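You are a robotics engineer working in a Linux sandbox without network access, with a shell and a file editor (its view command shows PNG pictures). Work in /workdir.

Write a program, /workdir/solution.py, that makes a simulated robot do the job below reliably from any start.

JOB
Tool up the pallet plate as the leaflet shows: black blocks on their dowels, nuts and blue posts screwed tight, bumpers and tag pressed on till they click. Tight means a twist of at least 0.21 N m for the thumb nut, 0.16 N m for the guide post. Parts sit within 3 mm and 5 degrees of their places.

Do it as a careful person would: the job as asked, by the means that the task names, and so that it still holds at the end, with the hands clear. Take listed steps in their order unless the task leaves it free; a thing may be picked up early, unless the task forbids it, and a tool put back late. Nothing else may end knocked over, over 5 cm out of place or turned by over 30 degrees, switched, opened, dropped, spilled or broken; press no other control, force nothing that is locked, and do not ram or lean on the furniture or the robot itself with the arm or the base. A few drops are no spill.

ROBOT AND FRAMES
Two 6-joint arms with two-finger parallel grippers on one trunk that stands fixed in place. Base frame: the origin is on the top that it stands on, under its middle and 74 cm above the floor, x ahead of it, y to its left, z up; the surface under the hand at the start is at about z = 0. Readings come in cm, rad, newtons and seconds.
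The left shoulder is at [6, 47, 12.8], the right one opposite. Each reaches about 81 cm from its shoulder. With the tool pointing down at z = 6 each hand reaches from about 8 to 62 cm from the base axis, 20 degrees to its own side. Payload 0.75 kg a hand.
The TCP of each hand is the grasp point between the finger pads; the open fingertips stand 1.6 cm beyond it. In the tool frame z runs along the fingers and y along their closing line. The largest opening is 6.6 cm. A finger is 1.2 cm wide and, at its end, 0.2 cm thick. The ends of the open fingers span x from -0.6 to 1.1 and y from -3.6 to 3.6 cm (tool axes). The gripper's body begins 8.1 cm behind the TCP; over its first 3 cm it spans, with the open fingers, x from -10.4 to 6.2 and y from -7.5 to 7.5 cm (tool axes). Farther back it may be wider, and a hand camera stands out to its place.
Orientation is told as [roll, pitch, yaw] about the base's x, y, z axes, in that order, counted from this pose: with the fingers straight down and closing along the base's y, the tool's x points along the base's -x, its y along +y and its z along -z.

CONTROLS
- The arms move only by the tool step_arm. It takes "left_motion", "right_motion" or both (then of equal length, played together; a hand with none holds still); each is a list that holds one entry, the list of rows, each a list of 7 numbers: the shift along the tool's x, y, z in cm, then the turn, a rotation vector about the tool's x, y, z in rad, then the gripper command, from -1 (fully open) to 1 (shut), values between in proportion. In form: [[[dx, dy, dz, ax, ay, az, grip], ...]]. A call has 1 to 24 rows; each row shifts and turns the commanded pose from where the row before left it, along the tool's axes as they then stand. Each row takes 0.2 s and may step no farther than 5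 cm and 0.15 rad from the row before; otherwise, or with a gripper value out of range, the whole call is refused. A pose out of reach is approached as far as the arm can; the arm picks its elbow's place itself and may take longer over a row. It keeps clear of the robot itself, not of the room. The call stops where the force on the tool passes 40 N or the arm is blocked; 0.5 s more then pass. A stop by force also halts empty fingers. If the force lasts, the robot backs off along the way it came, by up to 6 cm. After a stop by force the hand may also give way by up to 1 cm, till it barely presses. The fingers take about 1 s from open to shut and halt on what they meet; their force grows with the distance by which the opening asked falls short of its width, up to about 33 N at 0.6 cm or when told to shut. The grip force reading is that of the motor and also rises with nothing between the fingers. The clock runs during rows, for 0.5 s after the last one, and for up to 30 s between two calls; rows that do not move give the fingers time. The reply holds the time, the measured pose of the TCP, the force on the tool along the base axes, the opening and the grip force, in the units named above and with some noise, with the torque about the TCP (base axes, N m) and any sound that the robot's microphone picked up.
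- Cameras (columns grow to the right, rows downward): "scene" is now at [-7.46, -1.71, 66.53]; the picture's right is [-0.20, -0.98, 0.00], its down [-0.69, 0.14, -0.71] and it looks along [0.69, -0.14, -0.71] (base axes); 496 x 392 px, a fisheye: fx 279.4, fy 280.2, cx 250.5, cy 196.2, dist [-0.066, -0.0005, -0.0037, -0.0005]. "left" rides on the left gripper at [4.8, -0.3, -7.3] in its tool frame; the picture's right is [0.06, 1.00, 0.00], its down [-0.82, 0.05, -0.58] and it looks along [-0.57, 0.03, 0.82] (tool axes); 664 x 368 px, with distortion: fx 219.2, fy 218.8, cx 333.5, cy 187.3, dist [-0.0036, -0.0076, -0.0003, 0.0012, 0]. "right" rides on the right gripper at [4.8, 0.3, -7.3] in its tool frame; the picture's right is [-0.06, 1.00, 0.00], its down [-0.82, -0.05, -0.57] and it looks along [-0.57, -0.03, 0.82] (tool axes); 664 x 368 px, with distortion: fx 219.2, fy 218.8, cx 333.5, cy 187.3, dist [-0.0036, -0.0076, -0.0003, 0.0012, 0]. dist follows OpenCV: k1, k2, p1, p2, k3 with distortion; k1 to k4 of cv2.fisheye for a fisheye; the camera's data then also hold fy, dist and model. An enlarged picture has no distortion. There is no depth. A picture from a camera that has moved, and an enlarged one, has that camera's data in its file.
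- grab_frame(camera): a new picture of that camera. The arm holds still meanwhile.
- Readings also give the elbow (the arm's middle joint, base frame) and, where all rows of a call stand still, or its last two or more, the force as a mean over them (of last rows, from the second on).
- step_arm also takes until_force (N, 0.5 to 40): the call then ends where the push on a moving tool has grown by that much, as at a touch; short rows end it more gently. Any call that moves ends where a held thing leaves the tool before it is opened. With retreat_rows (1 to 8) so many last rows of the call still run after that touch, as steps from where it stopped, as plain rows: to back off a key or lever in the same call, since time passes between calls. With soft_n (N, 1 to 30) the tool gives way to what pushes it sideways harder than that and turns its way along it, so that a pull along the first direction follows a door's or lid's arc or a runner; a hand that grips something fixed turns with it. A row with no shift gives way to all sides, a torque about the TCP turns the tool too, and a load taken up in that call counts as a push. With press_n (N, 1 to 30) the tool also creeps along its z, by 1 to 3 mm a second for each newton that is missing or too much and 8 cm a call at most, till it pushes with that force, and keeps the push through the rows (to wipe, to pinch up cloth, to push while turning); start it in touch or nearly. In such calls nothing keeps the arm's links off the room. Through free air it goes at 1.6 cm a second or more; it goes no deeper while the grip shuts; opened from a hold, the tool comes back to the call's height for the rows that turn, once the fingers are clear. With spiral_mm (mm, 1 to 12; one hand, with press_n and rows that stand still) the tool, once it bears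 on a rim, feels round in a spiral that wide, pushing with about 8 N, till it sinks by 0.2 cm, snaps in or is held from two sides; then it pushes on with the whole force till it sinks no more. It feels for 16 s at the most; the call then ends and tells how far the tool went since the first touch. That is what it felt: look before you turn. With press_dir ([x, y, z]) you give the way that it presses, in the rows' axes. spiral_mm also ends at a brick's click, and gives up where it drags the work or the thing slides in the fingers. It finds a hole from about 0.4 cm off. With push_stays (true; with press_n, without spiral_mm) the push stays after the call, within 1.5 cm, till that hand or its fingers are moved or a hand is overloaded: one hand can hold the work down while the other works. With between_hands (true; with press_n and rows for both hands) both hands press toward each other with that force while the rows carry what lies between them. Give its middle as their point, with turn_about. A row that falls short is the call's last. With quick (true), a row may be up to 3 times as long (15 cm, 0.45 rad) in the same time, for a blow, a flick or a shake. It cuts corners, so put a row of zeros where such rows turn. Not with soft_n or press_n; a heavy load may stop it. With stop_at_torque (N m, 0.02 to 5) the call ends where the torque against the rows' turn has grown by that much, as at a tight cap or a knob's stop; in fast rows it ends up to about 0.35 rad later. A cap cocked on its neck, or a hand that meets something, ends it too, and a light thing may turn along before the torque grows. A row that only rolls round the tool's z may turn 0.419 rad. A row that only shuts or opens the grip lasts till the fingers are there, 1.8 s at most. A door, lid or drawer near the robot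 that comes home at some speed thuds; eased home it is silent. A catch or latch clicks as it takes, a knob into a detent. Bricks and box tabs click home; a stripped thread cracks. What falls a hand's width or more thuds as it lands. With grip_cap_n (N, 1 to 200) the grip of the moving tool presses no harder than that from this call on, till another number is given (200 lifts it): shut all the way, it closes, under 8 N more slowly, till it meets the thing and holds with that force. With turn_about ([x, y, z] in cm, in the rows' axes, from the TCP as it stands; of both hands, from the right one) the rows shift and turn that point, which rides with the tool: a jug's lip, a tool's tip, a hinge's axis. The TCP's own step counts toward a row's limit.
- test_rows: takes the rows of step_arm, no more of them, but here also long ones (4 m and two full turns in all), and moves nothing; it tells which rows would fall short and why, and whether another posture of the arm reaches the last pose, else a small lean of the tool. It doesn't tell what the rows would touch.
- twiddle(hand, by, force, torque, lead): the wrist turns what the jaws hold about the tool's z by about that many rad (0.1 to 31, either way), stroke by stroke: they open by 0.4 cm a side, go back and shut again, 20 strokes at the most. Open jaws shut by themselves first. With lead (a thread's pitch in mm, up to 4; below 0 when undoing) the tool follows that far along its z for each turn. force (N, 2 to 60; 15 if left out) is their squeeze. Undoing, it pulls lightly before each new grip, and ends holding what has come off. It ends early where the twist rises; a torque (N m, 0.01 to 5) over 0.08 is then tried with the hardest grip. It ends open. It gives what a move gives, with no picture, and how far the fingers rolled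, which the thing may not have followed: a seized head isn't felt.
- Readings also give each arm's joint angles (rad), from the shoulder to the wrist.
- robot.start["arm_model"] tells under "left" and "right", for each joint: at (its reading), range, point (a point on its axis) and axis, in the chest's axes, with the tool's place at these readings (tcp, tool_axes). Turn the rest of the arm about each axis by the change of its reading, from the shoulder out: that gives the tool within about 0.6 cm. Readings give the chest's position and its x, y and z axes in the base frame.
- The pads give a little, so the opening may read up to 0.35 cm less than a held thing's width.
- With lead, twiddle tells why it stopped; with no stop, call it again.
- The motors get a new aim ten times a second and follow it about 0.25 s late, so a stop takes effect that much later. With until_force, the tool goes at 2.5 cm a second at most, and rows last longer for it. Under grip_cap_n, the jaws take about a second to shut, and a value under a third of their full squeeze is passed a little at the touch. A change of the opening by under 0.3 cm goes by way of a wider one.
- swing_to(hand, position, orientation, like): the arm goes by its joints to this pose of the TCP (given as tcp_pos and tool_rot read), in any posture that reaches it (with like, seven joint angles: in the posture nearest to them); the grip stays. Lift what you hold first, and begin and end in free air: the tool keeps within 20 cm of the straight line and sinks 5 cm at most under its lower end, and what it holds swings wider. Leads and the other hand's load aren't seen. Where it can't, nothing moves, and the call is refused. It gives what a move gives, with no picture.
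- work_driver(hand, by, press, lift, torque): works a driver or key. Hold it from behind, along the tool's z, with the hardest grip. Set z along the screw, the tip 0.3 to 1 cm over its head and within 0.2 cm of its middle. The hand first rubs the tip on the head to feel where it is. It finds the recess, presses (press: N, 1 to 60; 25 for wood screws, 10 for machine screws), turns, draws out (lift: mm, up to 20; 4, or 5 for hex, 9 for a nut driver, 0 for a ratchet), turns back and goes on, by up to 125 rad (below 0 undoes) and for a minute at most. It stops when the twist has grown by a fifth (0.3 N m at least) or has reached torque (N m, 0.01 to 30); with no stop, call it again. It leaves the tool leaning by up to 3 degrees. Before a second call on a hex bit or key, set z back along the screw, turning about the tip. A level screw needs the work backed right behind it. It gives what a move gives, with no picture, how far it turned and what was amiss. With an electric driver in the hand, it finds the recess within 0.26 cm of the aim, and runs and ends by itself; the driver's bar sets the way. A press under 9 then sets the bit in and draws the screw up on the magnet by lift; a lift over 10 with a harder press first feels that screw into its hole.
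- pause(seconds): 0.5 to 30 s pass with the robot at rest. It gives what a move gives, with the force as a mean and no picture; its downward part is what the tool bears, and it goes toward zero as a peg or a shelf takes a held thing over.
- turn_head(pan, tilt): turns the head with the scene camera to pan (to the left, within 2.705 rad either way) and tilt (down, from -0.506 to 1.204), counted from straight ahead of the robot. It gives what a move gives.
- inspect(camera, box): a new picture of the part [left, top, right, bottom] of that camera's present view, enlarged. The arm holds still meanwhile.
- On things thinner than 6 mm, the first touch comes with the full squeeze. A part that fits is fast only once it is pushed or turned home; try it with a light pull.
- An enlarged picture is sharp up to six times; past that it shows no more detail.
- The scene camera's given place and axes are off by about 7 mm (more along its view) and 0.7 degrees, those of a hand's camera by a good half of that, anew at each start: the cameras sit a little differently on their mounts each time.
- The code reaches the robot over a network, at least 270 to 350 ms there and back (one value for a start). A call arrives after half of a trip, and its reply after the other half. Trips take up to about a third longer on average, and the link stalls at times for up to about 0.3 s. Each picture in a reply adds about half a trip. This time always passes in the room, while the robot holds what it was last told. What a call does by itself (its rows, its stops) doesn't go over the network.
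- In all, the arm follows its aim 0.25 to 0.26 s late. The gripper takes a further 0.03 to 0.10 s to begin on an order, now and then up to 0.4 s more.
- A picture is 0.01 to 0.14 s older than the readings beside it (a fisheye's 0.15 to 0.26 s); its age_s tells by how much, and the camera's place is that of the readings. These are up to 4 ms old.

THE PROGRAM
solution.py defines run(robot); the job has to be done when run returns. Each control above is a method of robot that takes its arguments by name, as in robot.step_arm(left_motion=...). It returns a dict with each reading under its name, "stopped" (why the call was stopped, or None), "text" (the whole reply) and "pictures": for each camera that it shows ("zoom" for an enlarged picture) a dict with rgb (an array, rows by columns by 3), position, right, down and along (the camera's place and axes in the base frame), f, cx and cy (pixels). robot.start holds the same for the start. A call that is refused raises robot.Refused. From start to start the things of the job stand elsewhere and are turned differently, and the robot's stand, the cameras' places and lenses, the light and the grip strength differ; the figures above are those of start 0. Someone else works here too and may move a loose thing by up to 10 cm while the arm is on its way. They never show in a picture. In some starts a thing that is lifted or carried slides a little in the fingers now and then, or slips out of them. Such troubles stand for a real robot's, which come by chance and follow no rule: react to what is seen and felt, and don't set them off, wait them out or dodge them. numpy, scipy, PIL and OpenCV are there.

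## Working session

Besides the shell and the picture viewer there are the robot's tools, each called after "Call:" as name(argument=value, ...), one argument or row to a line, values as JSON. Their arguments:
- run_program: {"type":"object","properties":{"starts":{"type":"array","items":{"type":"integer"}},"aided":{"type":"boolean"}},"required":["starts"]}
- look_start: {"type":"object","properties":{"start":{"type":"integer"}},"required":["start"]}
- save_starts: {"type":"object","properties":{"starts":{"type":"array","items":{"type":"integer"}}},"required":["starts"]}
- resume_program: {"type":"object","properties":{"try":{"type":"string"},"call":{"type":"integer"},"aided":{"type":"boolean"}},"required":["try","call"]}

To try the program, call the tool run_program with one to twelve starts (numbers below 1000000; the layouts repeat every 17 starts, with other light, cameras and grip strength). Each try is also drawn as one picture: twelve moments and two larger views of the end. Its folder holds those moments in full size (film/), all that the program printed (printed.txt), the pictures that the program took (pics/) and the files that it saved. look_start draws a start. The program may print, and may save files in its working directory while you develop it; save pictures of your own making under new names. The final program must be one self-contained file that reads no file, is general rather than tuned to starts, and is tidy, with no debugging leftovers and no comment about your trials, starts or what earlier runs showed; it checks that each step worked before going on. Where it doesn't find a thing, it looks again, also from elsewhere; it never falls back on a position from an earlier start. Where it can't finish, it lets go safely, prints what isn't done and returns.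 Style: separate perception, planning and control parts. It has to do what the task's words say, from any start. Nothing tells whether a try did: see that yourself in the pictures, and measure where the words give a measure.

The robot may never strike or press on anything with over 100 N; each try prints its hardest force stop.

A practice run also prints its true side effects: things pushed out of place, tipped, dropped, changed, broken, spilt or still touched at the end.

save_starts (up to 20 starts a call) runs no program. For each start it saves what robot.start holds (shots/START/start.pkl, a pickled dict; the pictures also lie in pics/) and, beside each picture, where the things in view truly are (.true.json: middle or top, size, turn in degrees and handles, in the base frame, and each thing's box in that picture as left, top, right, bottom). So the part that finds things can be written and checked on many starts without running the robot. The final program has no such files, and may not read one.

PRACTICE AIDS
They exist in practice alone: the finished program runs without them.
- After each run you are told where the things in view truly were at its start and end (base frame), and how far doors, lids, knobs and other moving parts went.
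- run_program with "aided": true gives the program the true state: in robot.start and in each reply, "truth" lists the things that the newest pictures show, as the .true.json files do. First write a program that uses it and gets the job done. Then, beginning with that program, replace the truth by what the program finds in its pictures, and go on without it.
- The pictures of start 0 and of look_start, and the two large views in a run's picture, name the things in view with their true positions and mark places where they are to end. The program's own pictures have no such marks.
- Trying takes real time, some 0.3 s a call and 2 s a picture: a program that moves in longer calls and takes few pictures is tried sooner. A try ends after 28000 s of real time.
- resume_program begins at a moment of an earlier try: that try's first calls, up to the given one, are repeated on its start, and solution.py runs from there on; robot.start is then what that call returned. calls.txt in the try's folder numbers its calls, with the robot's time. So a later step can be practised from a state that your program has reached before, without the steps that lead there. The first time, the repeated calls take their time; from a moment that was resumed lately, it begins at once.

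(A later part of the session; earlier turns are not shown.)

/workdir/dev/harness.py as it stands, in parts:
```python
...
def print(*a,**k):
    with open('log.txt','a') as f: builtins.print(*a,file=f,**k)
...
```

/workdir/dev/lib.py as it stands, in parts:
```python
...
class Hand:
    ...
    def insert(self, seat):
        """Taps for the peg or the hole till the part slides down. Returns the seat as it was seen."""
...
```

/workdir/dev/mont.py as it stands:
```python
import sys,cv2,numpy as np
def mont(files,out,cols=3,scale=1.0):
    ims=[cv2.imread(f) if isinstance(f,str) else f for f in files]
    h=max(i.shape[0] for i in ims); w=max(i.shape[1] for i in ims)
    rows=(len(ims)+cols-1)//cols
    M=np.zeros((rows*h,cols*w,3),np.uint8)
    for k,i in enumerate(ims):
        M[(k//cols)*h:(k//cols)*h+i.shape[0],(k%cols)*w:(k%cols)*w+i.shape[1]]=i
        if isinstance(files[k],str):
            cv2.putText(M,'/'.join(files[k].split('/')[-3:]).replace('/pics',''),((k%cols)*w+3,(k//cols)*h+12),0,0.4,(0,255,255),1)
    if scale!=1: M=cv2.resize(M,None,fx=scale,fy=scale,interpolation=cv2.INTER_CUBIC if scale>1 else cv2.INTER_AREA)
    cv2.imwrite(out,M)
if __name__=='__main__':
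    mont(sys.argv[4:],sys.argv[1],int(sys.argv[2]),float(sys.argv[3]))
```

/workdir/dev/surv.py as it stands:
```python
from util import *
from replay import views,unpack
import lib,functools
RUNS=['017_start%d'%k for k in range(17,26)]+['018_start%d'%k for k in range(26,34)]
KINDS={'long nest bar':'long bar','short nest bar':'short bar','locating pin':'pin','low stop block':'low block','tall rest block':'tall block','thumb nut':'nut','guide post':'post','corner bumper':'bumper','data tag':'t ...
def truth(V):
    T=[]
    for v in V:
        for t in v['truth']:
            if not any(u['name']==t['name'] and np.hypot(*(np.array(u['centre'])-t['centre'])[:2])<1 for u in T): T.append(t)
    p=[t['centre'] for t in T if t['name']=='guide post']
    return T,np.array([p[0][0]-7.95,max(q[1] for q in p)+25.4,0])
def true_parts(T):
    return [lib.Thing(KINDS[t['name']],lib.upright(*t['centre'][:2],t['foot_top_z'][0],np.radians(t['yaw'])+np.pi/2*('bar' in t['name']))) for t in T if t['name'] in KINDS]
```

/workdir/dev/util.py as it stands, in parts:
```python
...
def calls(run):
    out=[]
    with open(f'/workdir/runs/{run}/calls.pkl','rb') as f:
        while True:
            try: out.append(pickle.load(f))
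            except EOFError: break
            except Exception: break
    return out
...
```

```bash
cd /workdir; grep -H "\[[0-9]* \(step_arm\|swing_to\)" runs/021_start*/log.txt | grep -v "heard: snap$" | cut -c1-260 | sed 's/runs\/021_//' | head -100
```

```text
start1/log.txt:   [476 step_arm t=796.1]  stopped in row 11: the torque grew by the amount asked; RESET
start1/log.txt:   [529 step_arm t=930.1]  stopped in row 7: the torque grew by the amount asked; RESET
start1/log.txt:   [819 step_arm t=1442.1]  stopped in row 3: the torque grew by the amount asked; RESET
start10/log.txt:   [414 step_arm t=712.5]  stopped in row 5: the torque grew by the amount asked; RESET
start10/log.txt:   [511 step_arm t=928.8]  stopped in row 3: the torque grew by the amount asked; RESET
start10/log.txt:   [816 step_arm t=1536.2]  stopped in row 5: the torque grew by the amount asked; RESET
start11/log.txt:   [292 step_arm t=601.5]  stopped in row 1: the force on the tool passed its limit at 55 N (the readings are from after the stop); RESET
start11/log.txt:   [491 step_arm t=976.8]  stopped in row 6: the torque grew by the amount asked; RESET
start11/log.txt:   [552 step_arm t=1122.9]  stopped in row 3: the torque grew by the amount asked; RESET
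start11/log.txt:   [776 step_arm t=1500.0]  stopped in row 3: the torque grew by the amount asked; RESET
start11/log.txt:   [833 step_arm t=1629.7]  stopped in row 4: the torque grew by the amount asked; RESET
start12/log.txt:   [249 step_arm t=445.3]  stopped in row 1: the force on the tool passed its limit at 40 N (the readings are from after the stop); RESET
start12/log.txt:   [420 step_arm t=779.2]  stopped in row 10: the torque grew by the amount asked; RESET
start12/log.txt:   [475 step_arm t=919.1]  stopped in row 4: the torque grew by the amount asked; RESET
start12/log.txt:   [754 step_arm t=1392.5]  stopped in row 14: the torque grew by the amount asked; RESET
start12/log.txt:   [803 step_arm t=1514.8]  stopped in row 3: the torque grew by the amount asked; RESET
start13/log.txt:   [386 step_arm t=684.1]  stopped in row 10: the torque grew by the amount asked; RESET
start13/log.txt:   [441 step_arm t=832.2]  stopped in row 4: the torque grew by the amount asked; RESET
start13/log.txt:   [690 step_arm t=1279.7]  stopped in row 4: the torque grew by the amount asked; RESET
start13/log.txt:   [739 step_arm t=1393.7]  stopped in row 21: the torque grew by the amount asked; RESET
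start14/log.txt:   [443 step_arm t=842.1]  stopped in row 10: the torque grew by the amount asked; RESET
start14/log.txt:   [457 step_arm t=868.4]  left hand out of reach, approached as far as the arm can: row 4 (row 4: the arm would meet the robot's body; short by 0.3 cm and 0.0 rad)
start14/log.txt:   [459 step_arm t=870.5]  left hand out of reach, approached as far as the arm can: row 1 (row 1: the arm would meet the robot's body; short by 0.4 cm and 0.0 rad)
start14/log.txt:   [465 step_arm t=876.8]  left hand out of reach, approached as far as the arm can: row 1 (row 1: the arm would meet the robot's body; short by 0.3 cm and 0.0 rad)
start14/log.txt:   [837 step_arm t=1619.8]  stopped in row 3: the torque grew by the amount asked; RESET
start5/log.txt:   [522 step_arm t=999.7]  stopped in row 8: the torque grew by the amount asked; RESET
start5/log.txt:   [584 step_arm t=1157.2]  stopped in row 4: the torque grew by the amount asked; RESET
start5/log.txt:   [895 step_arm t=1711.1]  stopped in row 4: the torque grew by the amount asked; RESET
start6/log.txt:   [505 step_arm t=966.5]  stopped in row 5: the torque grew by the amount asked; RESET
start6/log.txt:   [588 step_arm t=1163.5]  stopped in row 3: the torque grew by the amount asked; RESET
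start6/log.txt:   [872 step_arm t=1691.2]  stopped in row 22: the torque grew by the amount asked; RESET
start7/log.txt:   [396 step_arm t=837.7]  stopped in row 1: the force on the tool passed its limit at 40 N (the readings are from after the stop); RESET
start7/log.txt:   [594 step_arm t=1210.2]  stopped in row 10: the torque grew by the amount asked; RESET
start7/log.txt:   [647 step_arm t=1353.2]  stopped in row 9: the torque grew by the amount asked; RESET
start7/log.txt:   [1053 step_arm t=2108.1]  stopped in row 3: the torque grew by the amount asked; RESET
start8/log.txt:   [171 step_arm t=305.8]  stopped in row 1: the force on the tool passed its limit at 40 N (the readings are from after the stop); RESET
start8/log.txt:   [436 step_arm t=839.7]  stopped in row 8: the torque grew by the amount asked; RESET
start8/log.txt:   [512 step_arm t=1020.1]  stopped in row 4: the torque grew by the amount asked; RESET
start8/log.txt:   [738 step_arm t=1460.0]  stopped in row 3: the torque grew by the amount asked; RESET
start8/log.txt:   [793 step_arm t=1584.3]  stopped in row 21: the torque grew by the amount asked; RESET
start9/log.txt:   [335 step_arm t=573.6]  left hand out of reach, approached as far as the arm can: row 3 (row 3: the arm would meet the robot's body; short by 0.5 cm and 0.0 rad)
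start9/log.txt:   [423 step_arm t=768.3]  stopped in row 5: the torque grew by the amount asked; RESET
start9/log.txt:   [475 step_arm t=901.9]  stopped in row 4: the torque grew by the amount asked; RESET
start9/log.txt:   [595 step_arm t=1130.5]  right hand out of reach, approached as far as the arm can: row 2 (row 2: the arm would meet the robot's body; short by 0.4 cm and 0.0 rad)
start9/log.txt:   [597 step_arm t=1133.2]  right hand out of reach, approached as far as the arm can: row 2 (row 2: the arm would meet the robot's body; short by 0.4 cm and 0.0 rad)
start9/log.txt:   [682 step_arm t=1259.2]  right hand out of reach, approached as far as the arm can: row 1 (row 1: the arm would meet the robot's body; short by 0.3 cm and 0.0 rad)
start9/log.txt:   [686 step_arm t=1263.6]  right hand out of reach, approached as far as the arm can: row 1 (row 1: the arm would meet the robot's body; short by 0.3 cm and 0.0 rad)
start9/log.txt:   [770 step_arm t=1411.0]  right hand out of reach, approached as far as the arm can: row 3 (row 3: the arm would meet the robot's body; short by 1.0 cm and 0.0 rad)
start9/log.txt:   [772 step_arm t=1413.7]  right hand out of reach, approached as far as the arm can: row 2 (row 2: the arm would meet the robot's body; short by 0.3 cm and 0.0 rad)
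start9/log.txt:   [787 step_arm t=1440.9]  right hand out of reach, approached as far as the arm can: row 3 (row 3: the arm would meet the robot's body; short by 0.3 cm and 0.0 rad)
start9/log.txt:   [803 step_arm t=1468.4]  right hand out of reach, approached as far as the arm can: row 2 (row 2: the arm would meet the robot's body; short by 0.4 cm and 0.0 rad)
start9/log.txt:   [808 step_arm t=1473.8]  right hand out of reach, approached as far as the arm can: row 1 (row 1: the arm would meet the robot's body; short by 0.3 cm and 0.0 rad)
```

```bash
cd /workdir; cat > dev/t3.py <<'E'
import sys; sys.path.insert(0,'dev')
from util import *
for run in ['011_start0','011_start3','012_start1','012_start3','013_start7']:
    C=calls(run)
    for i,(n,kw,r) in enumerate(C):
        if 'left the tool' in str(r.get('stopped')):
            print('==',run)
            for j in range(i-3,i+1):
                n,kw,r=C[j]
                rows=[v for k,v in kw.items() if k.endswith('_motion')]
                h='left' if 'left_motion' in kw or kw.get('hand')=='left' or kw.get('camera')=='left' else 'right'
                print(j,n,h,{k:v for k,v in kw.items() if not k.endswith('_motion') and k not in('like','position','orientation')},r.get('t'),r.get(h+'_tcp_pos'),r.get(h+'_width'),r.get(h+'_grasp_force'), (len(rows[0][0]),np.round(rows[0][0][0],2),np.round(np.abs(rows[0][0]).max(0),2)) if rows else '')
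E
python3 dev/t3.py; grep -B12 "left the tool" runs/011_start0/printed.txt | head -30 | cut -c1-200;  grep -B6 "left the tool" runs/012_start1/log.txt | head -12 | cut -c1-200; grep -B6 "left the tool" runs/012_start3/log.txt | head -12 | cut -c1-200; grep -B6 "left the tool" runs/013_start7/log.txt | head -12 | cut -c1-200
```

```text
== 011_start0
110 step_arm left {} 227.6 [11.96, -2.52, 3.23] 4.39 33.1 (5, array([-0.58,  0.01, -1.74,  0.  , -0.03, -0.  ,  1.  ]), array([0.58, 0.06, 1.74, 0.  , 0.03, 0.  , 1.  ]))
111 inspect left {'camera': 'left', 'box': [259, 0, 482, 368]} None None None None 
112 inspect left {'camera': 'left', 'box': [263, 0, 480, 368]} None None None None 
113 step_arm left {} 231.1 [19.52, 0.54, 7.01] 0.0 23.7 (13, array([ 0.03,  0.3 , -0.55,  0.01,  0.  , -0.04,  1.  ]), array([1.15, 2.03, 0.78, 0.01, 0.02, 0.12, 1.  ]))
== 011_start3
204 step_arm left {'press_n': 6, 'spiral_mm': 3} 451.1 [29.34, 9.95, 6.22] 2.68 32.9 (5, array([0., 0., 0., 0., 0., 0., 1.]), array([0., 0., 0., 0., 0., 0., 1.]))
205 twiddle left {'hand': 'left', 'by': 31, 'force': 15, 'torque': 0.294, 'lead': 1.25} 505.1 [29.27, 9.85, 4.8] 6.62 0.0 
206 step_arm left {} 507.3 [29.24, 9.94, 4.8] 4.41 16.7 (1, array([ 0.  ,  0.  ,  0.  ,  0.  ,  0.  ,  0.  , -0.21]), array([0.  , 0.  , 0.  , 0.  , 0.  , 0.  , 0.21]))
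207 step_arm left {} 509.1 [29.26, 9.56, 8.25] 3.89 0.1 (5, array([ 0.11,  0.29, -1.17, -0.01,  0.01,  0.  , -0.21]), array([0.11, 0.29, 1.52, 0.01, 0.01, 0.  , 0.21]))
== 012_start1
51 step_arm right {} 79.9 [19.78, -40.93, 8.49] 3.58 32.9 (1, array([0., 0., 0., 0., 0., 0., 1.]), array([0., 0., 0., 0., 0., 0., 1.]))
52 step_arm right {} 81.7 [19.91, -40.77, 11.29] 1.0 0.1 (5, array([-0.49,  0.04, -1.04,  0.  , -0.03, -0.  ,  1.  ]), array([0.49, 0.05, 1.04, 0.  , 0.03, 0.  , 1.  ]))
53 inspect right {'camera': 'right', 'box': [234, 49, 404, 252]} None None None None 
54 step_arm right {} 83.4 [20.03, -40.7, 11.31] 0.0 24.4 (13, array([-0.52,  0.35,  0.35,  0.  ,  0.03,  0.  ,  1.  ]), array([2.44, 2.9 , 1.7 , 0.  , 0.03, 0.04, 1.  ]))
== 012_start3
125 step_arm left {} 269.5 [29.48, 16.9, 6.51] 3.83 0.1 (1, array([ 0.  ,  0.  ,  0.  ,  0.  ,  0.  ,  0.  , -0.15]), array([0.  , 0.  , 0.  , 0.  , 0.  , 0.  , 0.15]))
126 step_arm left {'quick': True} 272.9 [29.87, 17.22, 6.45] 3.83 0.0 (12, array([-0.09, -0.01,  0.7 ,  0.02, -0.01, -0.38, -0.15]), array([0.26, 0.19, 0.7 , 0.02, 0.01, 0.39, 0.15]))
127 step_arm left {} 274.2 [29.36, 17.33, 6.32] 2.62 32.6 (1, array([0., 0., 0., 0., 0., 0., 1.]), array([0., 0., 0., 0., 0., 0., 1.]))
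128 step_arm left {'stop_at_torque': 0.3} 278.0 [27.73, 16.6, 6.18] 0.0 24.3 (24, array([-0.16,  0.05,  0.9 , -0.02, -0.01,  0.13,  1.  ]), array([0.16, 0.27, 0.9 , 0.02, 0.01, 0.13, 1.  ]))
== 013_start7
359 step_arm right {} 640.4 [26.14, -8.36, 14.22] 2.86 33.3 (2, array([-0.01,  0.01, -0.01, -0.  , -0.  , -0.  ,  1.  ]), array([0.01, 0.01, 0.01, 0.  , 0.  , 0.  , 1.  ]))
360 inspect right {'camera': 'right', 'box': [249, 77, 419, 219]} None None None None 
361 step_arm right {} 642.2 [26.23, -8.37, 14.13] 2.86 33.3 (2, array([-0.01, -0.  ,  0.21,  0.  ,  0.  ,  0.  ,  1.  ]), array([0.01, 0.  , 0.21, 0.  , 0.  , 0.  , 1.  ]))
362 step_arm right {'stop_at_torque': 0.2} 644.2 [26.73, -8.93, 13.83] 0.01 25.8 (6, array([0.  , 0.  , 0.  , 0.  , 0.  , 0.34, 1.  ]), array([0.  , 0.  , 0.  , 0.  , 0.  , 0.34, 1.  ]))
    seen [-0.2  0.2  0.1] [0.  0.1 0.4] [0.5, 2.5, 2.5] 1.79
  #18 placed score 0.78 n 171 moved [-0.1 -0.   0.4] [ 0.3  0.1 -0. ]
   truth ([21.1, -22.4], [1.2, 3.2], -104.0, 0)
== long bar [30.    7.27  1.2 ] 2 t None
left worth 2.9197848242462676 [11.1 -3.2  0. ]
  #19 take long bar score 0.92 n 137 moved [ 5.2  1.2 -0.2] [ 0.   0.  -0.2]
      settle [-0.449 -0.607  0.558]
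      settle [ 0.469  0.179 -0.428]
   width 4.39 miss [ 0.065  0.434 -1.601]
  #20 held long bar score 0.74 n 149 moved [ 0.7 -1.4  0.3] [-0.4 -0.1 -0.1]
   grasp [-0.007  0.029 -1.907 -0.002 -0.008  0.004] 4.39
   orient [np.float64(0.7545881962082174), np.float64(0.6165379284764332)]
   [113 step_arm t=231.1]  stopped in row 8 (left hand): the held thing left the tool; the commanded pose is now the measured one
--
  File "solution.py", line 1319, in run
    seat=h.line_up(seat)
  File "solution.py", line 1209, in line_up
    self.travel(raised(seat, part.handling.entry + 3.0) @ inverse(self.grasp))
    ~~~~~~~~~~~^^^^^^^^^^^^^^^^^^^^^^^^^^^^^^^^^^^^^^^^^^^^^^^^^^^^^^^^^^^^^^^
  File "solution.py", line 1149, in travel
    arm.go(*way[1:], pace=3.0)
    ~~~~~~^^^^^^^^^^^^^^^^^^^^
  File "solution.py", line 1051, in go
    raise Setback("the arm was stopped: " + reply["stopped"])
<run_path>.Setback: the arm was stopped: stopped in row 8 (left hand): the held thing left the tool; the commanded pose is now the measured one
   truth ([37.1, -10.5], [1.2, 4.8], -90.0, 0)
== tall block [ 30.  -12.6   1.2] 1 t 67.0
  #7 take tall block score 0.58 n 208 moved [ 2.8 -0.3 -2.5] [ 0.4  0.1 -0.9]
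      settle [ 0.4 -0.3  0.5]   width 3.58 miss [-0.039 -0.68  -0.176]
  #8 held tall block score 0.12 n 104 moved [-0.5 -0.6  0.8] [-0.5  0.5 -0.1]
   grasp [ 0.026 -0.038  8.501] [-0.5  0.4] 1.0
   [54 step_arm t=83.4]  stopped in row 1: the held thing left the tool; RESET
--
    ~~~~~~~~~~~^^^^^^^^^^^^^^^^^^^^^^^^^^^^^^^^^^^^^^^^^^^^^^^^^^^^^^^^^^^^^^^
  File "solution.py", line 1163, in travel
    arm.go(*way[1:], pace=3.0)
    ~~~~~~^^^^^^^^^^^^^^^^^^^^
   stroke 9 turned 4.20 lag [  1. -13. -17.  -5.  31.   8.] T [0.15, 0.24, 0.26] F [3.1, -4.1, -0.4] 2.67
  #20 held nut score 0.38 n 166 moved [-0.1 -0.   1.4] [-0.7 -0.2 -0. ]
   grasp [0.084 0.001 2.619] [-0.  -0.4] 2.67
    seen [ 0.8 -1.8  1.9] [ -0.4  -0.2 119.2] [3.1, -4.1, -0.4] 2.67 266.2
    truth ([29.5, 17.2], [3.4, 4.9], 81.0, 0)
    back miss [ 4.2 -3.3  9.3]
   [128 step_arm t=278.0]  stopped in row 8: the held thing left the tool; RESET
    lowered [-0.9  1.5  8.4] lag -0.6 [0.6, 5.6, 1.2]
  #89 held post score 0.08 n 123 moved [ 3.6  1.8 -0.6] [ 0.7 -1.3 -0. ]
   grasp [-0.35  -0.057 12.024] [1.6 0.7] 2.86
    RESULT err [0. 0.] stirred 0.5 [3.2 3.  7.9] tilt [-0.9 -0.5] [0.6, 5.6, 1.2] 2.86 640.4
    lowered [4.1 3.3 7. ] lag 2.5 [-0.1, 5.3, 3.9]
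    down [4.1 3.3 7. ] tilt [-1.1 -0.5] [-0.1, 5.3, 3.9] 2.86 642.2
   [362 step_arm t=644.2]  stopped in row 5: the held thing left the tool; RESET
```

```bash
cd /workdir; grep -v "      ?\|track" runs/021_start9/log.txt | awk '/== low block/{c++} c>=2' | grep -v "measure\|held\|grasp" | cut -c1-200 | head -70; grep -B3 -A3 "short by" runs/021_start14/log.txt | cut -c1-200 | head -30;  grep -B4 -A3 "335 step" runs/021_start9/log.txt | cut -c1-200
```

```text
== low block [ 21.403 -15.608   1.2  ] t 1113.3
   plan right low block [  8.1 -33.7  -0.2] 0.07 (np.float64(0.04), array([ 0.  ,  0.15,  3.03, -0.35, -0.35, -1.54]))
   [595 step_arm t=1130.5]  right hand out of reach, approached as far as the arm can: row 2 (row 2: the arm would meet the robot's body; short by 0.4 cm and 0.0 rad)
   REFUSED swing_to it found no way there; nothing moved
   [597 step_arm t=1133.2]  right hand out of reach, approached as far as the arm can: row 2 (row 2: the arm would meet the robot's body; short by 0.4 cm and 0.0 rad)
      sink [ 0.6 -0.5 42.4] [ 0.3  0.7 40.3] [ 0.2  0.7 40. ] [ 0.2  0.5 39.9] [ 0.2  0.4 39.9] F 2.8 t 1139.7
A setback: the fingers do not get down to it.
   plan right low block [  8.  -33.6  -0.2] -0.25 (np.float64(-0.13), array([ 0.  ,  0.44,  3.04, -0.24,  0.24,  1.56]))
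   REFUSED swing_to it found no way there; nothing moved
      sink [ 1.3 -0.1 54.3] [ 1.3 -0.2 54.2] [ 1.6  0.1 53.6] [ 1.5 -0.  53.5] [ 1.6 -0.2 53.5] F 3.3 t 1166.8
A setback: the fingers do not get down to it.
   plan right low block [  8.  -33.7  -0.1] -0.99 (np.float64(-0.93), array([ 0.  ,  0.15,  3.03, -0.35, -0.35, -1.54]))
   REFUSED swing_to it found no way there; nothing moved
      sink [ 0.5  0.2 42.7] [ 0.6  0.1 42.6] [ 0.6 -0.  42.6] [ 0.6 -0.1 42.5] [ 0.5 -0.3 42.4] F 3.1 t 1203.8
A setback: the fingers do not get down to it.
   plan right low block [  7.9 -33.6  -0.2] -1.2 (np.float64(-1.1), array([ 0.  ,  0.55,  3.03, -0.35,  0.35,  1.54]))
   REFUSED swing_to it found no way there; nothing moved
   [682 step_arm t=1259.2]  right hand out of reach, approached as far as the arm can: row 1 (row 1: the arm would meet the robot's body; short by 0.3 cm and 0.0 rad)
   [686 step_arm t=1263.6]  right hand out of reach, approached as far as the arm can: row 1 (row 1: the arm would meet the robot's body; short by 0.3 cm and 0.0 rad)
      sink [ 0.3 -0.2  6.3] [ 0.3 -0.3  6.2] [ 0.3 -0.4  6.2] [ 0.3 -0.5  6.1] [ 0.3 -0.6  6.1] F 3.0 t 1263.6
A setback: the fingers do not get down to it.
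   plan right low block [  8.  -33.6  -0. ] -1.57 (np.float64(-1.29), array([0.65, 0.  , 3.01, 0.  , 0.6 , 0.  ]))
   REFUSED swing_to it found no way there; nothing moved
      sink [-0.2  0.4 68.4] [-0.1  0.3 65.2] [-0.2 -0.  65.1] [-0.3 -0.1 64.9] [-0.4 -0.2 64.9] F 3.2 t 1302.4
A setback: the fingers do not get down to it.
   plan right low block [  8.  -33.7  -0.2] -1.47 (np.float64(-1.62), array([ 0.25, -0.  ,  3.01,  0.93, -0.  ,  3.  ]))
   REFUSED swing_to it found no way there; nothing moved
      sink [ 0.5 -0.4 77. ] [ 1.1  0.3 74.5] [-0.4 -0.3 73. ] [-0.1  0.4 70.5] [-0.2  0.3 70.3] F 4.3 t 1343.8
A setback: the fingers do not get down to it.
   clear way
   plan right tall block [ 11.8 -19.6  -0.3] 2.0 (np.float64(2.0), array([0.  , 0.  , 8.6 , 0.  , 0.  , 3.14]))
      sink [-0.2 -1.   6.2] [-0.1  0.6  3. ] [-0.2  0.1  0.6] F 3.3 t 1367.9
      sink [ 0.  -3.5 13.2] [ 0.3 -0.4 10.5] [-0.4  0.2  7.8] [-0.3  0.7  7.3] F 5.5 t 1390.5
   clear way
A setback: no hand can take it.
   plan right low block [  8.1 -33.6  -0.2] 0.04 (np.float64(0.09), array([ 0.  ,  0.15,  3.03, -0.35, -0.35, -1.54]))
   [770 step_arm t=1411.0]  right hand out of reach, approached as far as the arm can: row 3 (row 3: the arm would meet the robot's body; short by 1.0 cm and 0.0 rad)
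   REFUSED swing_to it found no way there; nothing moved
   [772 step_arm t=1413.7]  right hand out of reach, approached as far as the arm can: row 2 (row 2: the arm would meet the robot's body; short by 0.3 cm and 0.0 rad)
      sink [-0.4 -0.4 40.6] [-0.4 -0.6 40.5] [-0.4 -0.7 40.5] [-0.2  0.7 38. ] [-0.2  0.6 37.9] F 3.6 t 1420.2
A setback: the fingers do not get down to it.
   plan right low block [  8.  -33.5  -0.2] -0.01 (np.float64(0.15), array([ 0.  ,  0.55,  3.03, -0.35,  0.35,  1.54]))
   [787 step_arm t=1440.9]  right hand out of reach, approached as far as the arm can: row 3 (row 3: the arm would meet the robot's body; short by 0.3 cm and 0.0 rad)
      sink [0.2 0.  7.9] [ 0.2 -0.2  7.9] [ 0.1 -0.1  7.6] [ 0.1 -0.2  7.6] [ 0.2 -0.3  7.5] F 2.7 t 1448.4
A setback: the fingers do not get down to it.
   plan right low block [  8.1 -33.7  -0.2] -0.95 (np.float64(-0.94), array([ 0.  ,  0.15,  3.03, -0.35, -0.35, -1.54]))
   REFUSED swing_to it found no way there; nothing moved
   [803 step_arm t=1468.4]  right hand out of reach, approached as far as the arm can: row 2 (row 2: the arm would meet the robot's body; short by 0.4 cm and 0.0 rad)
   [808 step_arm t=1473.8]  right hand out of reach, approached as far as the arm can: row 1 (row 1: the arm would meet the robot's body; short by 0.3 cm and 0.0 rad)
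      sink [ 1.   0.3 36.4] [ 1.   0.2 36.3] [ 1.   0.1 36.3] [ 1.  -0.  36.2] [ 1.  -0.1 36.2] F 2.6 t 1474.9
A setback: the fingers do not get down to it.
UNDONE ['low block', 'tall block', 'post', 'post'] t 1480.1 cpu 244
  #98 measure nut score 0.60 n 150 moved [ 0.9 -0.2 -0.7] [0. 0. 0.]
   plan left nut [17.6 40.7 -0.1] 0.97 (np.float64(0.47), array([ 0.04, -0.04,  1.95,  0.  ,  0.  , -0.79]))
  #99 measure nut score 0.63 n 178 moved [-0.7  0.1  0.7] [ 0.1 -0.1 -0. ]
   [457 step_arm t=868.4]  left hand out of reach, approached as far as the arm can: row 4 (row 4: the arm would meet the robot's body; short by 0.3 cm and 0.0 rad)
   [459 step_arm t=870.5]  left hand out of reach, approached as far as the arm can: row 1 (row 1: the arm would meet the robot's body; short by 0.4 cm and 0.0 rad)
   [465 step_arm t=876.8]  left hand out of reach, approached as far as the arm can: row 1 (row 1: the arm would meet the robot's body; short by 0.3 cm and 0.0 rad)
      sink [-0.3  1.  19.5] [-0.4  1.  19.4] [-0.7  0.8 18.8] [-0.9  0.8 18.7] [-1.   0.9 18.6] F 2.8 t 876.8
A setback: the fingers do not get down to it.
   relay
     track short bar 0.85 [0.3 0.4]
  #72 measure short bar score 0.83 n 274 moved [ 0.1 -0.3 -1.4] [0.3 0.5 0. ]
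   plan left short bar [ 8.4 30.3 -0.1] 0.48 (np.float64(0.12), array([-0.32,  0.  ,  2.13, -0.24,  0.  ,  3.13]))
  #73 measure short bar score 0.91 n 210 moved [-0.8  0.1  0.9] [ 0.  -0.1 -0.5]
   [335 step_arm t=573.6]  left hand out of reach, approached as far as the arm can: row 3 (row 3: the arm would meet the robot's body; short by 0.5 cm and 0.0 rad)
      sink [-0.2  1.9 15.3] [ 0.2  0.1 12.4] [-0.1 -0.4 11.1] [-0.2 -0.2 10.9] F 4.4 t 576.8
A setback: the fingers do not get down to it.
     track short bar 0.87 [0. 0.]
```

```bash
cd /workdir; ls runs/021_start9 | grep -v "^fit" ; ls runs/021_start9/film; cat dev/tplan.py; ls dev
```

```text
calls.pkl
calls.txt
film
film.png
log.txt
pics
printed.txt
solution.py
views.pkl
world.pkl
00_0s.png
01_38s.png
02_89s.png
03_140s.png
04_241s.png
05_336s.png
06_519s.png
07_727s.png
08_900s.png
09_1052s.png
10_1295s.png
11_1480s.png
from surv import *
import time,sys,os
from functools import partial
st=calls(RUNS[0])[0][2]; st['pictures']={k:pic(st,k) for k in st['pictures']}
class R: start=st
def setup(r):
    V=views(r); T,P=truth(V); job=lib.Job(R); w=job.world
    w.furnish(lib.upright(*P[:2],1.2),[h.arm.chain.shoulder for h in job.hands]); w.parts=true_parts(T)
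    f=lib.find_leaflet(unpack(V[1]),V[1]['plate']); f.pose=w.plate@lib.inverse(V[1]['plate'])@f.pose; s=f.pose@lib.inverse(lib.SHEET)
    w.fixtures+=[lib.Thing('leaflet',f.pose),lib.Thing('leaflet stand',lib.upright(*s[:2,3],0,lib.yaw_of(s)))]
    return job
def check(h,goal,part=None,load=None,op=6.6):
    pl=h.planner(part); q=pl.posture(goal); way=pl.way(h.q,q,op,load); h.q=q
    bad=sum(pl.posture(p) is None for p in way); wg=min(lib.gap(pl.walls,p,lib.gripper_boxes(op)) for p in way); top=max(p[2,3] for p in way)
    return (' [bad%d wall%.1f top%.0f]'%(bad,wg,top) if bad or wg<0.5 or top>max(27,way[0][2,3]+.5) else '')
lib.print=lambda *a:None
if __name__=='__main__':
  for r in RUNS:
    if sys.argv[1:] and r[-2:] not in sys.argv[1:]: continue
    t0=time.process_time(); job=setup(r); w=job.world; out=[]; note=['']
    for h in job.hands: h.q=h.planner().posture(h.home)
    def pick_up(plan):
        h,part,grip=plan.hand,plan.part,plan.grip; pl=h.planner(part); tool=part.pose@grip; op=lib.opening_for(part.shape,grip)
        for o in job.hands:
            if o is not h: o.q=o.planner().posture(o.home)
        try: note[0]+=check(h,h.planner().lookout(part.place,lib.yaw_of(tool@lib.TOOL_DOWN),max(14,part.shape.height+5)))
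        except lib.Setback: note[0]+=' NOLOOK'
        hover=pl.within_reach(lib.raised(tool,max(part.shape.height-grip[2,3]+4.5,3.5))); note[0]+=check(h,hover,None,None,op)
        room=pl.room(tool,op,6); fg=pl.foot_gap(tool,op); h.q=pl.posture(lib.raised(tool,2.5))
        if room<0.7 or fg<0.7 or lib.tilt_of(tool@lib.TOOL_DOWN)>0.35: note[0]+=' %s(%.0f,%.0f) r%.1f%s l%.2f'%(h.arm.hand[0],*part.place[:2],room,' f%.1f'%fg if fg<1 else '',lib.tilt_of(tool@lib.TOOL_DOWN))
        h.part,h.grasp,h.op=part,lib.inverse(grip),op
        def put(pose):
            note[0]+=' %s->(%.0f,%.0f)'%(part.kind[0],*pose[:2,3])+check(h,lib.raised(pose,2.3)@grip,part,(part.shape,h.grasp),op-2); part.pose=pose; h.part=None
        h.put_down=put
        return h
    job.pick_up=pick_up
    for kind,seat in lib.STEPS:
        seat=w.plate@seat; note[0]=''
        try:
            h=job.fetch(kind,seat); part=h.part; pl=h.planner(); grip=lib.inverse(h.grasp)
            pose=pl.mounting(grip,seat)[1]; rm=pl.room(pose@grip,h.op-1,6)
            if rm<0.05: note[0]+=' seat r%.1f'%rm
            tg,tp=w.targets(part.shape,pose); S=pl.stands(pose,h.grasp,h.op-2,lib.apply(tp,tg.hull)); d=(S[0]-pose@grip)[:3,3]
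            if d[2]>part.handling.entry+5.3: note[0]+=' stand %s'%d.round()
            note[0]+=check(h,S[0],part,(part.shape,h.grasp),h.op-2); note[0]+=check(h,lib.raised(pose,part.handling.entry+2.2)@grip,part,(part.shape,h.grasp),h.op-2); h.part=None
        except lib.Setback as e: note[0]+=' FAIL %s'%e; part=w.loose(kind)[0]; pose=seat
        part.pose,part.mounted=pose,True
        if note[0]: out.append(kind+':'+note[0])
    print(r[-2:],'%.0fs'%(time.process_time()-t0),' | '.join(out),flush=True)
a1.py
a2.py
a3.py
a4.py
a5.py
a6.py
aid.py
ba.py
ba0.pkl
ba1.pkl
ba2.py
build.py
cal0.pkl
cal0.py
cal1.py
cal2.py
cal3.py
col.pkl
drift.py
drift2.py
e1.py
e10.py
e11.py
e12.py
e2.py
e3.py
e4.py
e5.py
e6.py
e7.py
e8.py
e9.py
ed.py
harness.py
lag.py
lib.py
mk.sh
mont.py
nutfit.py
old_job.py
p1.py
par.pkl
parts.py
prof
replay.py
scale.py
selfc.py
src
sum.sh
surv.py
t.log
t.py
t1.py
t2.log
t2.py
t3.py
tall.py
tall2.py
tall3.py
tfind.py
tplan.py
tr.py
util.py
```

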